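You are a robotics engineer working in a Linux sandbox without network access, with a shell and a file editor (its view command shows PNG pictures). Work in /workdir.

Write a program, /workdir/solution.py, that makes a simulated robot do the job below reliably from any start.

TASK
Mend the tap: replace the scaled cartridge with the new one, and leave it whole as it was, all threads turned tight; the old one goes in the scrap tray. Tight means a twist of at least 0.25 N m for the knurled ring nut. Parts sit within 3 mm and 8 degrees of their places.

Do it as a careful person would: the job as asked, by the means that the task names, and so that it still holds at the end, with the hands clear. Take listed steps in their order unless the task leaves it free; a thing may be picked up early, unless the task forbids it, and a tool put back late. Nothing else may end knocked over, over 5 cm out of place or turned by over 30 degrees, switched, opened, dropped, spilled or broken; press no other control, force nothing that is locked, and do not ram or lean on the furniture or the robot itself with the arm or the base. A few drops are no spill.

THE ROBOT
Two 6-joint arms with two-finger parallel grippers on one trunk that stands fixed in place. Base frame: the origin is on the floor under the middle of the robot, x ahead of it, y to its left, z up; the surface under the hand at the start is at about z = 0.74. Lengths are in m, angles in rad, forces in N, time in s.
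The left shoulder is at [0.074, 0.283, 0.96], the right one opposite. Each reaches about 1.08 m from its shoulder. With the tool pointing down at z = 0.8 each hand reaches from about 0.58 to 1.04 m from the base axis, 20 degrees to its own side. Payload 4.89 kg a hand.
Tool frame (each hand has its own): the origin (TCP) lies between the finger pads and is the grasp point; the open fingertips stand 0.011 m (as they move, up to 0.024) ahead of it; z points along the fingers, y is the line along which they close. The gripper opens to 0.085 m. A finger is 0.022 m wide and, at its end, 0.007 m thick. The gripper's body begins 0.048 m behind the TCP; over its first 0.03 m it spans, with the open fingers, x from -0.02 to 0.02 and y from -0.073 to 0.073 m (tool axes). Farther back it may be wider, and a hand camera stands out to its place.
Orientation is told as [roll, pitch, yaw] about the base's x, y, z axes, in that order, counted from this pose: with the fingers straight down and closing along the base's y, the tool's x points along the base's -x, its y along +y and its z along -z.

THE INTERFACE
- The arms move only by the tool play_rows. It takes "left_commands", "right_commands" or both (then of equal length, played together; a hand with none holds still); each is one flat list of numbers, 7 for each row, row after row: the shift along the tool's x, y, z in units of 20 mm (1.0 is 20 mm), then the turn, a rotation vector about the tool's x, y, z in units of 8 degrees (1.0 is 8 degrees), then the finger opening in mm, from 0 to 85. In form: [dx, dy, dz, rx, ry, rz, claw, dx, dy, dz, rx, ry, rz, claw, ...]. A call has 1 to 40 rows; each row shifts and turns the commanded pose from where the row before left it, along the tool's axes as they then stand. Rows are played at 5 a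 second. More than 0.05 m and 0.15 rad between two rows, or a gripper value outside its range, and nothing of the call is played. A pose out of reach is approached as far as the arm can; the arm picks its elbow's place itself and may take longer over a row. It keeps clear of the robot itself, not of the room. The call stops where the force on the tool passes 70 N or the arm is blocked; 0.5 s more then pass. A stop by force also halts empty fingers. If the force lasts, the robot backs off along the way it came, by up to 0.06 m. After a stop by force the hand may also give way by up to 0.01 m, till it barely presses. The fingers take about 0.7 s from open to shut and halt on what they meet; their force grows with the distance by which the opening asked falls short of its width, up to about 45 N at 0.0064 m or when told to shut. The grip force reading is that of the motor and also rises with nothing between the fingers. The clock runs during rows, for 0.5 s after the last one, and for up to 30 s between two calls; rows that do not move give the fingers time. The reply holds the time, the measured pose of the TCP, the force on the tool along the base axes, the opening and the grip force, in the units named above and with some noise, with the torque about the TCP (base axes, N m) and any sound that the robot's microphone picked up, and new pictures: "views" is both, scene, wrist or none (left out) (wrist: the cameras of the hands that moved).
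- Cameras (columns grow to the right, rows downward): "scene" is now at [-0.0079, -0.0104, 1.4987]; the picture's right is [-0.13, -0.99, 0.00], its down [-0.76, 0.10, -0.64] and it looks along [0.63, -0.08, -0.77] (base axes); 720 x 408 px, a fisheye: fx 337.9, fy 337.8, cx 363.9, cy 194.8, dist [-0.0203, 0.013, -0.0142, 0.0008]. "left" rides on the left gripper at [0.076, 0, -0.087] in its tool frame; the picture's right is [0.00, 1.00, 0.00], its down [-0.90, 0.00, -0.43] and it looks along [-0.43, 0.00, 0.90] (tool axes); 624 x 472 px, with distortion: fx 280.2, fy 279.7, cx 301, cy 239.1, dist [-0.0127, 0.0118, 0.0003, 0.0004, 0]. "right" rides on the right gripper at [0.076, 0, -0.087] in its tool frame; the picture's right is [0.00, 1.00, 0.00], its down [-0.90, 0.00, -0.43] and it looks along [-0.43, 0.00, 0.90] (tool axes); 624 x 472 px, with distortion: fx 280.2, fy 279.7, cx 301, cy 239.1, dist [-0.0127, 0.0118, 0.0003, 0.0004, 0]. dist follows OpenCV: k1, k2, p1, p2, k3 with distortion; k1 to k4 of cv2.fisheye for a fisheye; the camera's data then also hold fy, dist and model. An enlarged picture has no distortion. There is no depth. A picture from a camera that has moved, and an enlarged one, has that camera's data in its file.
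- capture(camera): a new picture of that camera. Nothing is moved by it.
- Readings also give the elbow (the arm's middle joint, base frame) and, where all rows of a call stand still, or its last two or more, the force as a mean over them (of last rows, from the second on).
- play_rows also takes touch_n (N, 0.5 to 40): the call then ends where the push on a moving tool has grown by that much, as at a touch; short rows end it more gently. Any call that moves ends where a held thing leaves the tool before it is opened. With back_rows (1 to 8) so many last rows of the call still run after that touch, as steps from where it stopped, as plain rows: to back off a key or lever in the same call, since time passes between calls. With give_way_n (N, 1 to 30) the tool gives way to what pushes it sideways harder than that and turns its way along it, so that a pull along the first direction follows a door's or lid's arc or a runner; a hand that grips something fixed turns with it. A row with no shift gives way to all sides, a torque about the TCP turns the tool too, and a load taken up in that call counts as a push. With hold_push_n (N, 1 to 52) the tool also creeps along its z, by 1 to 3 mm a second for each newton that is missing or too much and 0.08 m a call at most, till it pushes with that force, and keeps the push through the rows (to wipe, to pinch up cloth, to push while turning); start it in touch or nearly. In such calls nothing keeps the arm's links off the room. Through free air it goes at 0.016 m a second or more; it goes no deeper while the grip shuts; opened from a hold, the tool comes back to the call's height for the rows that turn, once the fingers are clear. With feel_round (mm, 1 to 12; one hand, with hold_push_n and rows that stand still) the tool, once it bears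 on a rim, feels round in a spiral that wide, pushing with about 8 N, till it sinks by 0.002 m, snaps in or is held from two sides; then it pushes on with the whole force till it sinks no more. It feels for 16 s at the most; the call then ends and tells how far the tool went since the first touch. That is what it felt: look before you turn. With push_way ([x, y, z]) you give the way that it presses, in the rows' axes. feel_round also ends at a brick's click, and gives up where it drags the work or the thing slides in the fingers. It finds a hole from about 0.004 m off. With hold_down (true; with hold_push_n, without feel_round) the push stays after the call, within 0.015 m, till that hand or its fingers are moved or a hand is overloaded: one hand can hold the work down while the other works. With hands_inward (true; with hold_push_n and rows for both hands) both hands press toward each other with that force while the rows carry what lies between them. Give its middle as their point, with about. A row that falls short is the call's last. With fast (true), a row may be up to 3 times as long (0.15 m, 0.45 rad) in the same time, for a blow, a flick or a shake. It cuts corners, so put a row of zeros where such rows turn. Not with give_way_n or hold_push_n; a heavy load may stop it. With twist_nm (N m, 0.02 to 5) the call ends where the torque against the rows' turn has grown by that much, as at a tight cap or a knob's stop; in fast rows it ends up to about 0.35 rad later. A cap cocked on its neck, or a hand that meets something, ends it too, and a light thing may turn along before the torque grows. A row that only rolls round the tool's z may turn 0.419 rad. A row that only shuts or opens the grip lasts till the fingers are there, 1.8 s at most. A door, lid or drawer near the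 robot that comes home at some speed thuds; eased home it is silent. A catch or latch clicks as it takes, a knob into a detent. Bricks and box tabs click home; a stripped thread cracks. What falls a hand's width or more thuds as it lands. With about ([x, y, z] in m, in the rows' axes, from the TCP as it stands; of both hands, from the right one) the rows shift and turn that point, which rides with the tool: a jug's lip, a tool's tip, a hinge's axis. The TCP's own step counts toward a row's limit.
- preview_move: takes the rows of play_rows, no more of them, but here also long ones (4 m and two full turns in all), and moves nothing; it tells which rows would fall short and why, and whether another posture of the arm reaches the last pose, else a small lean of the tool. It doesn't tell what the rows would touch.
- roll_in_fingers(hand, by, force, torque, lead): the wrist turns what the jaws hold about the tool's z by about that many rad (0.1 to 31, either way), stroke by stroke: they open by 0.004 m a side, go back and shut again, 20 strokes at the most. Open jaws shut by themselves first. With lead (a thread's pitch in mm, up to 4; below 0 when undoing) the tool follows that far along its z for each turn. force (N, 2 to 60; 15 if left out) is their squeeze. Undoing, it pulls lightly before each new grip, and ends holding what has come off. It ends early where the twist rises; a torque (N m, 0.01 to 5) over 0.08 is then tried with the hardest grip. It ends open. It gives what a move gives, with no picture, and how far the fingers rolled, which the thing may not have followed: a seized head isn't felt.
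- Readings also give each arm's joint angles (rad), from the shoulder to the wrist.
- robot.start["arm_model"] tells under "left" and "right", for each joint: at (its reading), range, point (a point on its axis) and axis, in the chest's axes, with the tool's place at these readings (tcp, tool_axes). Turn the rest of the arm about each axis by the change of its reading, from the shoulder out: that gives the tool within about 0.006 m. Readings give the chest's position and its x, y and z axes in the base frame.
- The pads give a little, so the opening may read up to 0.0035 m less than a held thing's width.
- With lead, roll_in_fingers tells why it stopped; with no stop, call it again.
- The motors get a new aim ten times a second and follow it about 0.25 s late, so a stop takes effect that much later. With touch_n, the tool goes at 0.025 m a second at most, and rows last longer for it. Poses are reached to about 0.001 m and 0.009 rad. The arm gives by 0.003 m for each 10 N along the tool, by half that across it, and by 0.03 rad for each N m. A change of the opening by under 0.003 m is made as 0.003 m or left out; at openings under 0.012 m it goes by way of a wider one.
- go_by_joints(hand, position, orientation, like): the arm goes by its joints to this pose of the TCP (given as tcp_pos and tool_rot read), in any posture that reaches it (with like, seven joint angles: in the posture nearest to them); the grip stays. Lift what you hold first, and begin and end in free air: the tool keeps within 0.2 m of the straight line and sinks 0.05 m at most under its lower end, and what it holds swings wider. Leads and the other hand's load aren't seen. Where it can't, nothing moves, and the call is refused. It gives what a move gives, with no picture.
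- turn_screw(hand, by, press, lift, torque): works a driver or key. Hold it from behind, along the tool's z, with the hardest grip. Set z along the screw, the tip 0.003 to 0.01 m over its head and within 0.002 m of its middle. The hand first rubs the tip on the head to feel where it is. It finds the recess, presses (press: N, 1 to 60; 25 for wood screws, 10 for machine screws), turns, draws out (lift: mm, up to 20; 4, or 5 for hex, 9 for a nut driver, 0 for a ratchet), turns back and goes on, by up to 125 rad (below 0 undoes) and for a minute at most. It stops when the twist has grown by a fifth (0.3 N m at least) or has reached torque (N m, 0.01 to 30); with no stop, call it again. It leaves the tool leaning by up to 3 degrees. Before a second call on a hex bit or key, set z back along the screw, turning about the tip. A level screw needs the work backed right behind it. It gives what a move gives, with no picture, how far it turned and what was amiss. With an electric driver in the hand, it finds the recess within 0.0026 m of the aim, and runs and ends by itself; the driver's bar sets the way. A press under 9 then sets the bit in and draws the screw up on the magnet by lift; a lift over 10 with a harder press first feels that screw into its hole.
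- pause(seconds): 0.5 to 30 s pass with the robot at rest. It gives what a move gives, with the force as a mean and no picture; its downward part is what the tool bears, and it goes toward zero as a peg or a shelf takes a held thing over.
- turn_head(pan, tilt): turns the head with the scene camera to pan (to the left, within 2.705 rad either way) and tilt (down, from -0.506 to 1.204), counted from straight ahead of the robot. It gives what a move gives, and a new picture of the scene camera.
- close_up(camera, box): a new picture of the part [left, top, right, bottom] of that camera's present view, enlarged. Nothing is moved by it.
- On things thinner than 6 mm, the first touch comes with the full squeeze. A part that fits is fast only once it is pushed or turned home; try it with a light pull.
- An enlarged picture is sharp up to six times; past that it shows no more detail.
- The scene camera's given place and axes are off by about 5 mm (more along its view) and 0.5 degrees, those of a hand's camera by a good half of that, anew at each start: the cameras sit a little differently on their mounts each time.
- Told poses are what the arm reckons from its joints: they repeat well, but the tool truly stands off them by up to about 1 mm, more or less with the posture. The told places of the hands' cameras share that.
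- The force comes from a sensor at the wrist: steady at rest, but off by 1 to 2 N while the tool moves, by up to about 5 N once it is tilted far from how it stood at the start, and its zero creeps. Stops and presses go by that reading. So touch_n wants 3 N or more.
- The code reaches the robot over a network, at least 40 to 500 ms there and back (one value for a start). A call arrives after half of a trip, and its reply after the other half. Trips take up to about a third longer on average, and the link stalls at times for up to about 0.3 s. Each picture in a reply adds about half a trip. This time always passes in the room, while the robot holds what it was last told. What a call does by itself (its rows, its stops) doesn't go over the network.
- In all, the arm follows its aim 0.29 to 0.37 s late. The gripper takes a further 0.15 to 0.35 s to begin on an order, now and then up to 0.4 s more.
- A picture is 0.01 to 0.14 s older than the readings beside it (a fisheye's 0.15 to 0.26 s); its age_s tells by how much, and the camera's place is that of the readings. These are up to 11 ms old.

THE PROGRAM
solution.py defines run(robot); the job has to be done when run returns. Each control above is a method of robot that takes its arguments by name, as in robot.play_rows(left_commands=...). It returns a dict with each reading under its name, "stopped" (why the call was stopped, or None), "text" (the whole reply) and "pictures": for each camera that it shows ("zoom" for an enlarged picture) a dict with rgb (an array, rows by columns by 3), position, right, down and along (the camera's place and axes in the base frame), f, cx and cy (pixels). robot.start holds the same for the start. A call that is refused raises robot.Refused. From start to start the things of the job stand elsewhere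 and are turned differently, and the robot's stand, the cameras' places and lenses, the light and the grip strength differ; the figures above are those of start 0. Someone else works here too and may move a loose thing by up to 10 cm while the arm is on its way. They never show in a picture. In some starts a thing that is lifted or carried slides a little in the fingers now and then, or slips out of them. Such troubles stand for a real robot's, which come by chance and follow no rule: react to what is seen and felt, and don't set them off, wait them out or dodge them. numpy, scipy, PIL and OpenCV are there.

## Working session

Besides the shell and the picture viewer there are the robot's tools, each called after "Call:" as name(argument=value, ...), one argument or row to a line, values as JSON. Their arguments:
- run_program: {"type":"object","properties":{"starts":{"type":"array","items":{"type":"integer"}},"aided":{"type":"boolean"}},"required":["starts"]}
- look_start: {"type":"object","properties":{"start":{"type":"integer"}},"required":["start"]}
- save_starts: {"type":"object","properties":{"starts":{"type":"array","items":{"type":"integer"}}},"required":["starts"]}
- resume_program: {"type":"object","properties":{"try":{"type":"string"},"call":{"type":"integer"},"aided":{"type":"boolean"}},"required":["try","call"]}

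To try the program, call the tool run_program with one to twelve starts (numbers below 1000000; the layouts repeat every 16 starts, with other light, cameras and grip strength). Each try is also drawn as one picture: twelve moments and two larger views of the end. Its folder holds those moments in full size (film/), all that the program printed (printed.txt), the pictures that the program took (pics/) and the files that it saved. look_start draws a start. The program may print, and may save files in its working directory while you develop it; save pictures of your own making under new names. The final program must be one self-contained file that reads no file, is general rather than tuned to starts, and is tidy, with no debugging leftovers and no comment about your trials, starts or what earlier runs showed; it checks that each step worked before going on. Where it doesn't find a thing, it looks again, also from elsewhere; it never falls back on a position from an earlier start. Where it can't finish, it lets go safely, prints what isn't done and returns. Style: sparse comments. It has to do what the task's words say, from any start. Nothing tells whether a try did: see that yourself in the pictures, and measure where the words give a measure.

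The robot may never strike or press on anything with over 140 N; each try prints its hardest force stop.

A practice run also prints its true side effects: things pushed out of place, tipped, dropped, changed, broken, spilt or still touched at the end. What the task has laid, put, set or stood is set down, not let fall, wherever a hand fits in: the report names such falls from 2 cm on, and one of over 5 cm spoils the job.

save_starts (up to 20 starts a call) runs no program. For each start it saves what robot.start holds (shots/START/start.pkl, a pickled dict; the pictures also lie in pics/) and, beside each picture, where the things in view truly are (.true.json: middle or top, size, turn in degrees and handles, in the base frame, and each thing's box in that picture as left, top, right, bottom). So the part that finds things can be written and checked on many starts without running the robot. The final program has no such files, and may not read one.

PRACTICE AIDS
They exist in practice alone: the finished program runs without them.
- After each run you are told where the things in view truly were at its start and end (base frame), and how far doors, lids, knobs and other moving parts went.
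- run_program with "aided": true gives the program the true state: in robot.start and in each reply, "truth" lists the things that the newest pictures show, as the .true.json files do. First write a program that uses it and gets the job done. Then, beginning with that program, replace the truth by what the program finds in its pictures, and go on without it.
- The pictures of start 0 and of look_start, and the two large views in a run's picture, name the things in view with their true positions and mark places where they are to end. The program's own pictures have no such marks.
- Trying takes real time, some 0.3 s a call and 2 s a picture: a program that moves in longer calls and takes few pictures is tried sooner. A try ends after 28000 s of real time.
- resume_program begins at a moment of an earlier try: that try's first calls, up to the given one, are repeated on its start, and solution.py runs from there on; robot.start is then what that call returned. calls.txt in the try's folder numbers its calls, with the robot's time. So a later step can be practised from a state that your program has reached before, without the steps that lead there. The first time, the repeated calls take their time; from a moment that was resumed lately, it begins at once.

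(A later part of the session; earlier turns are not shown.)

View /workdir/tmp/ends.png

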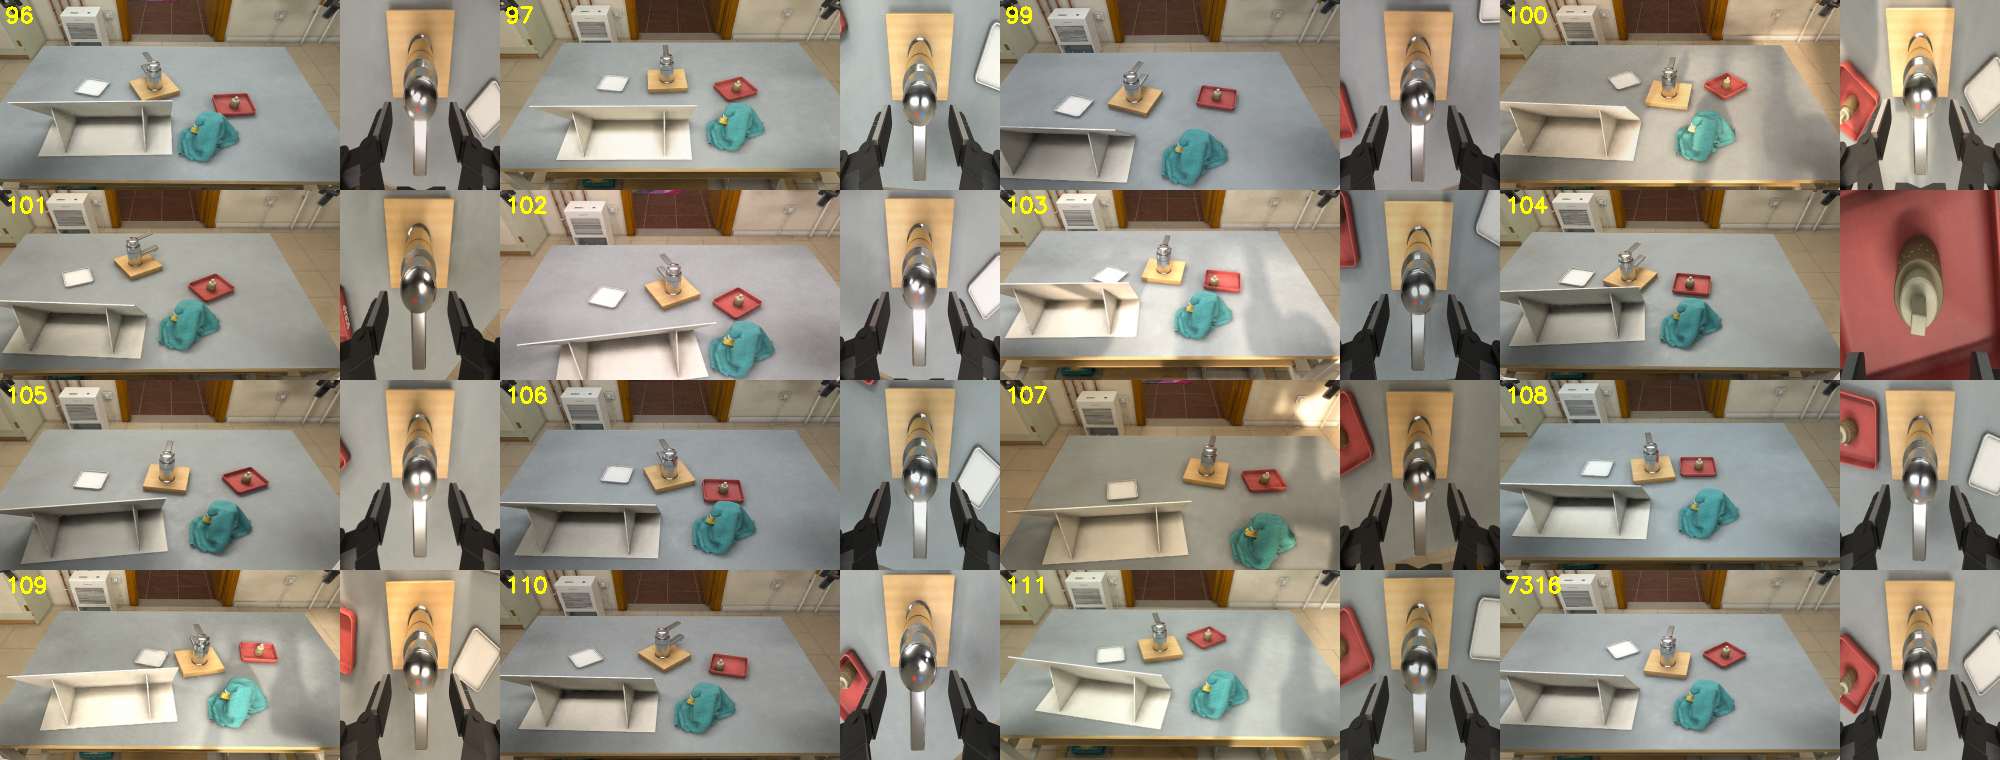

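Call:
run_program(
  starts=[98,114,20485,33331,48279,512008,777775,901230],
)

```text
start 98: the program ran to its end; ended at 724 s after 388 calls; force stops 0; side effects: none; picture: runs/063_start98/film.png
truly, at the start (base frame, m): mixer tap middle [0.807, -0.046, 0.802], turned 85.0 degrees; new cartridge middle [0.734, 0.188, 0.776], turned 73.0 degrees; chrome dome middle [0.784, -0.044, 0.871], turned 85.0 degrees; tap lever middle [0.815, -0.047, 0.906], turned 85.0 degrees; tap scrap top [0.682, -0.253, 0.744], turned 98.0 degrees; leaflet middle [0.457, 0.154, 0.873], turned 106.0 degrees; scrap tray middle [0.682, -0.253, 0.754], turned 98.0 degrees; small teal t-shirt middle [0.447, -0.221, 0.777], its own corners (two of the hem, then the upper outer ends) [[0.377, -0.222, 0.742], [0.432, -0.223, 0.741], [0.474, -0.315, 0.741], [0.387, -0.14, 0.745]], the middle of its top edge [0.538, -0.228, 0.741], 20% lying open; white spares dish middle [0.733, 0.189, 0.746], turned 73.0 degrees
truly, at the end (base frame, m): mixer tap middle [0.807, -0.046, 0.802], turned 85.0 degrees; new cartridge middle [0.786, -0.044, 0.872], turned 84.0 degrees; chrome dome middle [0.784, -0.044, 0.871], turned 84.0 degrees; tap lever middle [0.815, -0.047, 0.906], turned 84.0 degrees; scaled cartridge middle [0.684, -0.255, 0.776], turned 85.0 degrees; tap scrap top [0.682, -0.253, 0.744], turned 98.0 degrees

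start 114: the program ran to its end; ended at 724 s after 415 calls; force stops 0; side effects: none; picture: runs/063_start114/film.png
truly, at the start (base frame, m): mixer tap middle [0.807, -0.046, 0.802], turned 85.0 degrees; new cartridge middle [0.734, 0.188, 0.776], turned 73.0 degrees; chrome dome middle [0.784, -0.044, 0.871], turned 85.0 degrees; tap lever middle [0.815, -0.047, 0.906], turned 85.0 degrees; tap scrap top [0.682, -0.253, 0.744], turned 98.0 degrees; scrap tray middle [0.682, -0.253, 0.754], turned 98.0 degrees; small teal t-shirt middle [0.447, -0.221, 0.777], its own corners (two of the hem, then the upper outer ends) [[0.377, -0.222, 0.742], [0.432, -0.223, 0.741], [0.474, -0.315, 0.741], [0.387, -0.14, 0.745]], the middle of its top edge [0.538, -0.228, 0.741], 20% lying open; leaflet middle [0.461, 0.155, 0.873], turned 106.0 degrees
truly, at the end (base frame, m): mixer tap middle [0.807, -0.046, 0.802], turned 85.0 degrees; new cartridge middle [0.786, -0.044, 0.872], turned 82.0 degrees; chrome dome middle [0.784, -0.044, 0.871], turned 85.0 degrees; tap lever middle [0.815, -0.047, 0.906], turned 84.0 degrees; scaled cartridge middle [0.683, -0.255, 0.776], turned 85.0 degrees; tap scrap top [0.682, -0.253, 0.744], turned 98.0 degrees
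Setback: the ring nut slipped out of the fingers

start 20485: the program ran to its end; ended at 671 s after 379 calls; force stops 0; side effects: none; picture: runs/063_start20485/film.png
truly, at the start (base frame, m): mixer tap middle [0.876, 0.11, 0.802], turned 33.0 degrees; new cartridge middle [0.783, 0.358, 0.776], turned 112.0 degrees; chrome dome middle [0.863, 0.129, 0.871], turned 33.0 degrees; tap lever middle [0.88, 0.102, 0.906], turned 33.0 degrees; tap scrap top [0.7, -0.171, 0.744], turned 121.0 degrees; leaflet middle [0.467, 0.282, 0.873], turned 87.0 degrees; small teal t-shirt middle [0.497, -0.071, 0.777], its own corners (two of the hem, then the upper outer ends) [[0.427, -0.072, 0.742], [0.481, -0.073, 0.741], [0.524, -0.166, 0.741], [0.437, 0.01, 0.745]], the middle of its top edge [0.588, -0.078, 0.741], 20% lying open
truly, at the end (base frame, m): mixer tap middle [0.876, 0.11, 0.802], turned 33.0 degrees; new cartridge middle [0.865, 0.128, 0.872], turned 32.0 degrees; chrome dome middle [0.864, 0.129, 0.871], turned 33.0 degrees; tap lever middle [0.881, 0.102, 0.906], turned 33.0 degrees; scaled cartridge middle [0.7, -0.176, 0.776], turned 33.0 degrees; tap scrap top [0.7, -0.171, 0.744], turned 121.0 degrees

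start 33331: the program ran to its end; ended at 841 s after 395 calls; force stops 0; side effects: none; picture: runs/063_start33331/film.png
truly, at the start (base frame, m): mixer tap middle [0.7, 0.125, 0.802], turned 69.0 degrees; new cartridge middle [0.657, 0.359, 0.776], turned 70.0 degrees; chrome dome middle [0.679, 0.133, 0.871], turned 69.0 degrees; tap lever middle [0.708, 0.122, 0.906], turned 69.0 degrees; tap scrap top [0.692, -0.179, 0.744], turned 75.0 degrees; white spares dish middle [0.656, 0.36, 0.746], turned 70.0 degrees; leaflet middle [0.406, 0.329, 0.873], turned 87.0 degrees; scrap tray middle [0.692, -0.179, 0.754], turned 75.0 degrees
truly, at the end (base frame, m): mixer tap middle [0.7, 0.125, 0.802], turned 69.0 degrees; new cartridge middle [0.68, 0.132, 0.872], turned 69.0 degrees; chrome dome middle [0.679, 0.133, 0.871], turned 68.0 degrees; tap lever middle [0.708, 0.122, 0.906], turned 69.0 degrees; scaled cartridge middle [0.695, -0.185, 0.776], turned 69.0 degrees; tap scrap top [0.692, -0.179, 0.744], turned 75.0 degrees

start 48279: the program ran to its end; ended at 706 s after 365 calls; force stops 0; side effects: none; picture: runs/063_start48279/film.png
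truly, at the start (base frame, m): mixer tap middle [0.839, 0.009, 0.802], turned 80.0 degrees; new cartridge middle [0.803, 0.233, 0.776], turned 61.0 degrees; chrome dome middle [0.816, 0.013, 0.871], turned 80.0 degrees; tap lever middle [0.847, 0.007, 0.906], turned 80.0 degrees; tap scrap top [0.754, -0.22, 0.744], turned 80.0 degrees; small teal t-shirt middle [0.547, -0.121, 0.777], its own corners (two of the hem, then the upper outer ends) [[0.477, -0.122, 0.742], [0.531, -0.123, 0.741], [0.574, -0.216, 0.741], [0.487, -0.04, 0.745]], the middle of its top edge [0.638, -0.128, 0.741], 20% lying open; leaflet middle [0.547, 0.311, 0.873], turned 91.0 degrees; scrap tray middle [0.754, -0.22, 0.754], turned 80.0 degrees
truly, at the end (base frame, m): mixer tap middle [0.838, 0.009, 0.802], turned 80.0 degrees; new cartridge middle [0.818, 0.013, 0.872], turned 79.0 degrees; chrome dome middle [0.816, 0.013, 0.871], turned 79.0 degrees; tap lever middle [0.847, 0.007, 0.906], turned 80.0 degrees; scaled cartridge middle [0.734, -0.182, 0.776], turned 20.0 degrees; tap scrap top [0.754, -0.22, 0.744], turned 80.0 degrees; leaflet middle [0.547, 0.311, 0.873], turned 91.0 degrees

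start 512008: the program ran to its end; ended at 728 s after 374 calls; force stops 0; side effects: none; picture: runs/063_start512008/film.png
truly, at the start (base frame, m): mixer tap middle [0.764, 0.146, 0.802], turned 61.0 degrees; new cartridge middle [0.769, 0.372, 0.776], turned 77.0 degrees; chrome dome middle [0.744, 0.157, 0.871], turned 61.0 degrees; tap lever middle [0.771, 0.142, 0.906], turned 61.0 degrees; tap scrap top [0.715, -0.088, 0.744], turned 81.0 degrees; small teal t-shirt middle [0.497, -0.071, 0.777], its own corners (two of the hem, then the upper outer ends) [[0.427, -0.072, 0.742], [0.481, -0.073, 0.741], [0.524, -0.166, 0.741], [0.437, 0.01, 0.745]], the middle of its top edge [0.588, -0.078, 0.741], 20% lying open; leaflet middle [0.503, 0.291, 0.873], turned 94.0 degrees; scrap tray middle [0.715, -0.088, 0.754], turned 81.0 degrees
truly, at the end (base frame, m): mixer tap middle [0.763, 0.147, 0.802], turned 61.0 degrees; new cartridge middle [0.745, 0.157, 0.872], turned 60.0 degrees; chrome dome middle [0.743, 0.158, 0.871], turned 64.0 degrees; tap lever middle [0.771, 0.142, 0.906], turned 61.0 degrees; scaled cartridge middle [0.717, -0.096, 0.776], turned 61.0 degrees; tap scrap top [0.715, -0.088, 0.744], turned 81.0 degrees; leaflet middle [0.503, 0.291, 0.873], turned 94.0 degrees

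start 777775: the program ran to its end; ended at 881 s after 450 calls; force stops 0; side effects: none; picture: runs/063_start777775/film.png
truly, at the start (base frame, m): mixer tap middle [0.848, 0.04, 0.802], turned 104.0 degrees; new cartridge middle [0.8, 0.237, 0.776], turned 100.0 degrees; chrome dome middle [0.826, 0.035, 0.871], turned 104.0 degrees; tap lever middle [0.856, 0.042, 0.906], turned 104.0 degrees; tap scrap top [0.929, -0.165, 0.744], turned 124.0 degrees; small teal t-shirt middle [0.547, -0.171, 0.777], its own corners (two of the hem, then the upper outer ends) [[0.477, -0.172, 0.742], [0.531, -0.173, 0.741], [0.574, -0.266, 0.741], [0.487, -0.09, 0.745]], the middle of its top edge [0.638, -0.178, 0.741], 20% lying open; leaflet middle [0.528, 0.211, 0.873], turned 79.0 degrees; white spares dish middle [0.799, 0.237, 0.746], turned 100.0 degrees
truly, at the end (base frame, m): mixer tap middle [0.848, 0.04, 0.802], turned 104.0 degrees; new cartridge middle [0.828, 0.035, 0.872], turned 104.0 degrees; chrome dome middle [0.826, 0.035, 0.871], turned 118.0 degrees; tap lever middle [0.857, 0.042, 0.906], turned 103.0 degrees; scaled cartridge middle [0.922, -0.173, 0.776], turned 105.0 degrees; tap scrap top [0.929, -0.165, 0.744], turned 124.0 degrees
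Setback: the dome is not where it was last seen
Setback: the lever slipped out of the fingers

start 901230: the program ran to its end; ended at 714 s after 375 calls; force stops 0; side effects: none; picture: runs/063_start901230/film.png
truly, at the start (base frame, m): mixer tap middle [0.813, 0.0, 0.802], turned 43.0 degrees; new cartridge middle [0.797, 0.331, 0.776], turned 125.0 degrees; chrome dome middle [0.797, 0.017, 0.871], turned 43.0 degrees; tap lever middle [0.819, -0.006, 0.906], turned 43.0 degrees; tap scrap top [0.734, -0.24, 0.744], turned 76.0 degrees; leaflet middle [0.499, 0.242, 0.873], turned 88.0 degrees; small teal t-shirt middle [0.497, -0.121, 0.777], its own corners (two of the hem, then the upper outer ends) [[0.427, -0.122, 0.742], [0.481, -0.123, 0.741], [0.524, -0.216, 0.741], [0.437, -0.04, 0.745]], the middle of its top edge [0.588, -0.128, 0.741], 20% lying open; scrap tray middle [0.734, -0.24, 0.754], turned 76.0 degrees
truly, at the end (base frame, m): mixer tap middle [0.813, 0.0, 0.802], turned 43.0 degrees; new cartridge middle [0.799, 0.016, 0.872], turned 44.0 degrees; chrome dome middle [0.797, 0.017, 0.871], turned 43.0 degrees; tap lever middle [0.819, -0.006, 0.906], turned 44.0 degrees; scaled cartridge middle [0.709, -0.21, 0.776], turned 43.0 degrees; tap scrap top [0.734, -0.24, 0.744], turned 76.0 degrees
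```

```bash
cd /workdir && python - <<'EOF'
import cv2, glob, numpy as np
ims=[]
for r in sorted(glob.glob('runs/063_start*'), key=lambda r:int(r.split('start')[1])):
    ps=sorted([p for p in glob.glob(r+'/pics/*.png')], key=lambda p:int(p.split('/')[-1].split('_')[0]))
    a=cv2.imread(ps[-3]); b=cv2.imread(ps[-4])
    h,w=a.shape[:2]; a=cv2.resize(a[int(.18*h):int(.8*h), int(.05*w):int(.95*w)], (340,190), interpolation=cv2.INTER_AREA); b=cv2.resize(b,(160,190), interpolation=cv2.INTER_AREA)
    im=np.hstack([a,b]); cv2.putText(im,r.split('start')[1],(5,22),0,.7,(0,255,255),2); ims.append(im)
cv2.imwrite('tmp/ends63.png', np.vstack([np.hstack(ims[i:i+4]) for i in range(0,8,4)]))
EOF
cmp solution.py runs/063_start98/solution.py && cmp solution.py runs/061_start96/solution.py && echo same; grep -H . runs/06[123]_*/printed.txt | grep -v "truly" | cut -c1-120
```

```text
same
runs/061_start103/printed.txt:Setback: the ring nut is not where it was last seen
runs/061_start104/printed.txt:Setback: the old cartridge slipped out of the fingers
runs/061_start104/printed.txt:Setback: the old cartridge is not where it was last seen
runs/061_start99/printed.txt:Setback: the old cartridge slipped out of the fingers
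runs/062_start105/printed.txt:Setback: the dome is not where it was last seen
runs/062_start106/printed.txt:Setback: the lever slipped out of the fingers
runs/062_start107/printed.txt:Setback: the ring nut is not where it was last seen
runs/062_start111/printed.txt:Setback: the old cartridge is not where it was last seen
runs/062_start111/printed.txt:Setback: the ring nut slipped out of the fingers
runs/063_start114/printed.txt:Setback: the ring nut slipped out of the fingers
runs/063_start777775/printed.txt:Setback: the dome is not where it was last seen
runs/063_start777775/printed.txt:Setback: the lever slipped out of the fingers
```

View /workdir/tmp/ends63.png

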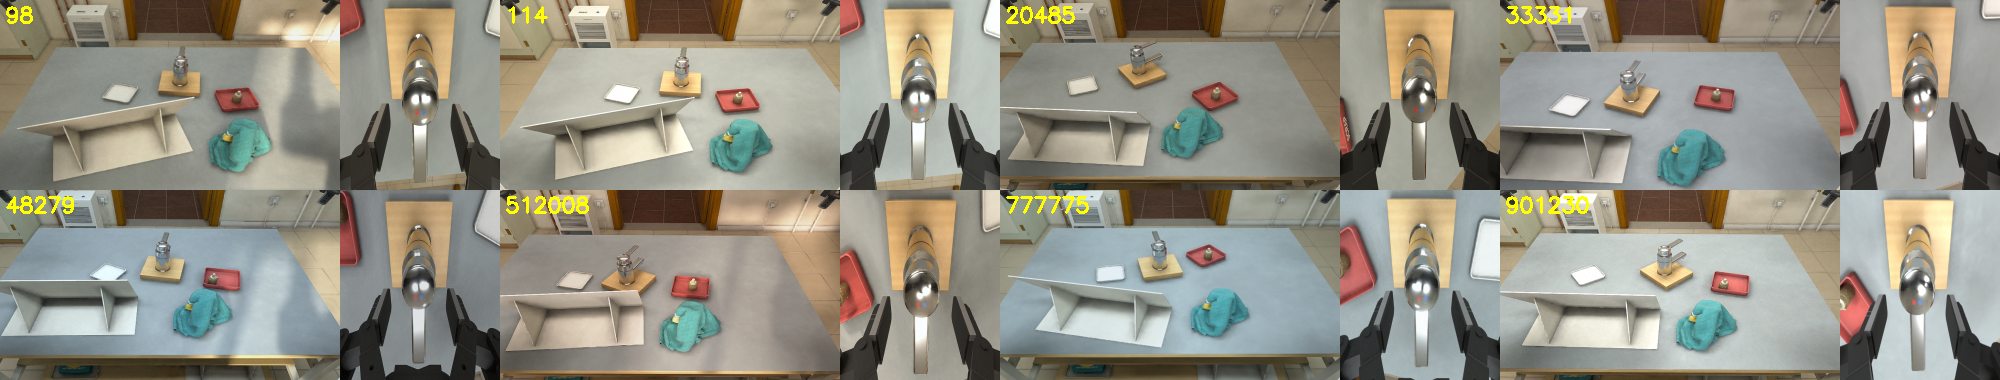

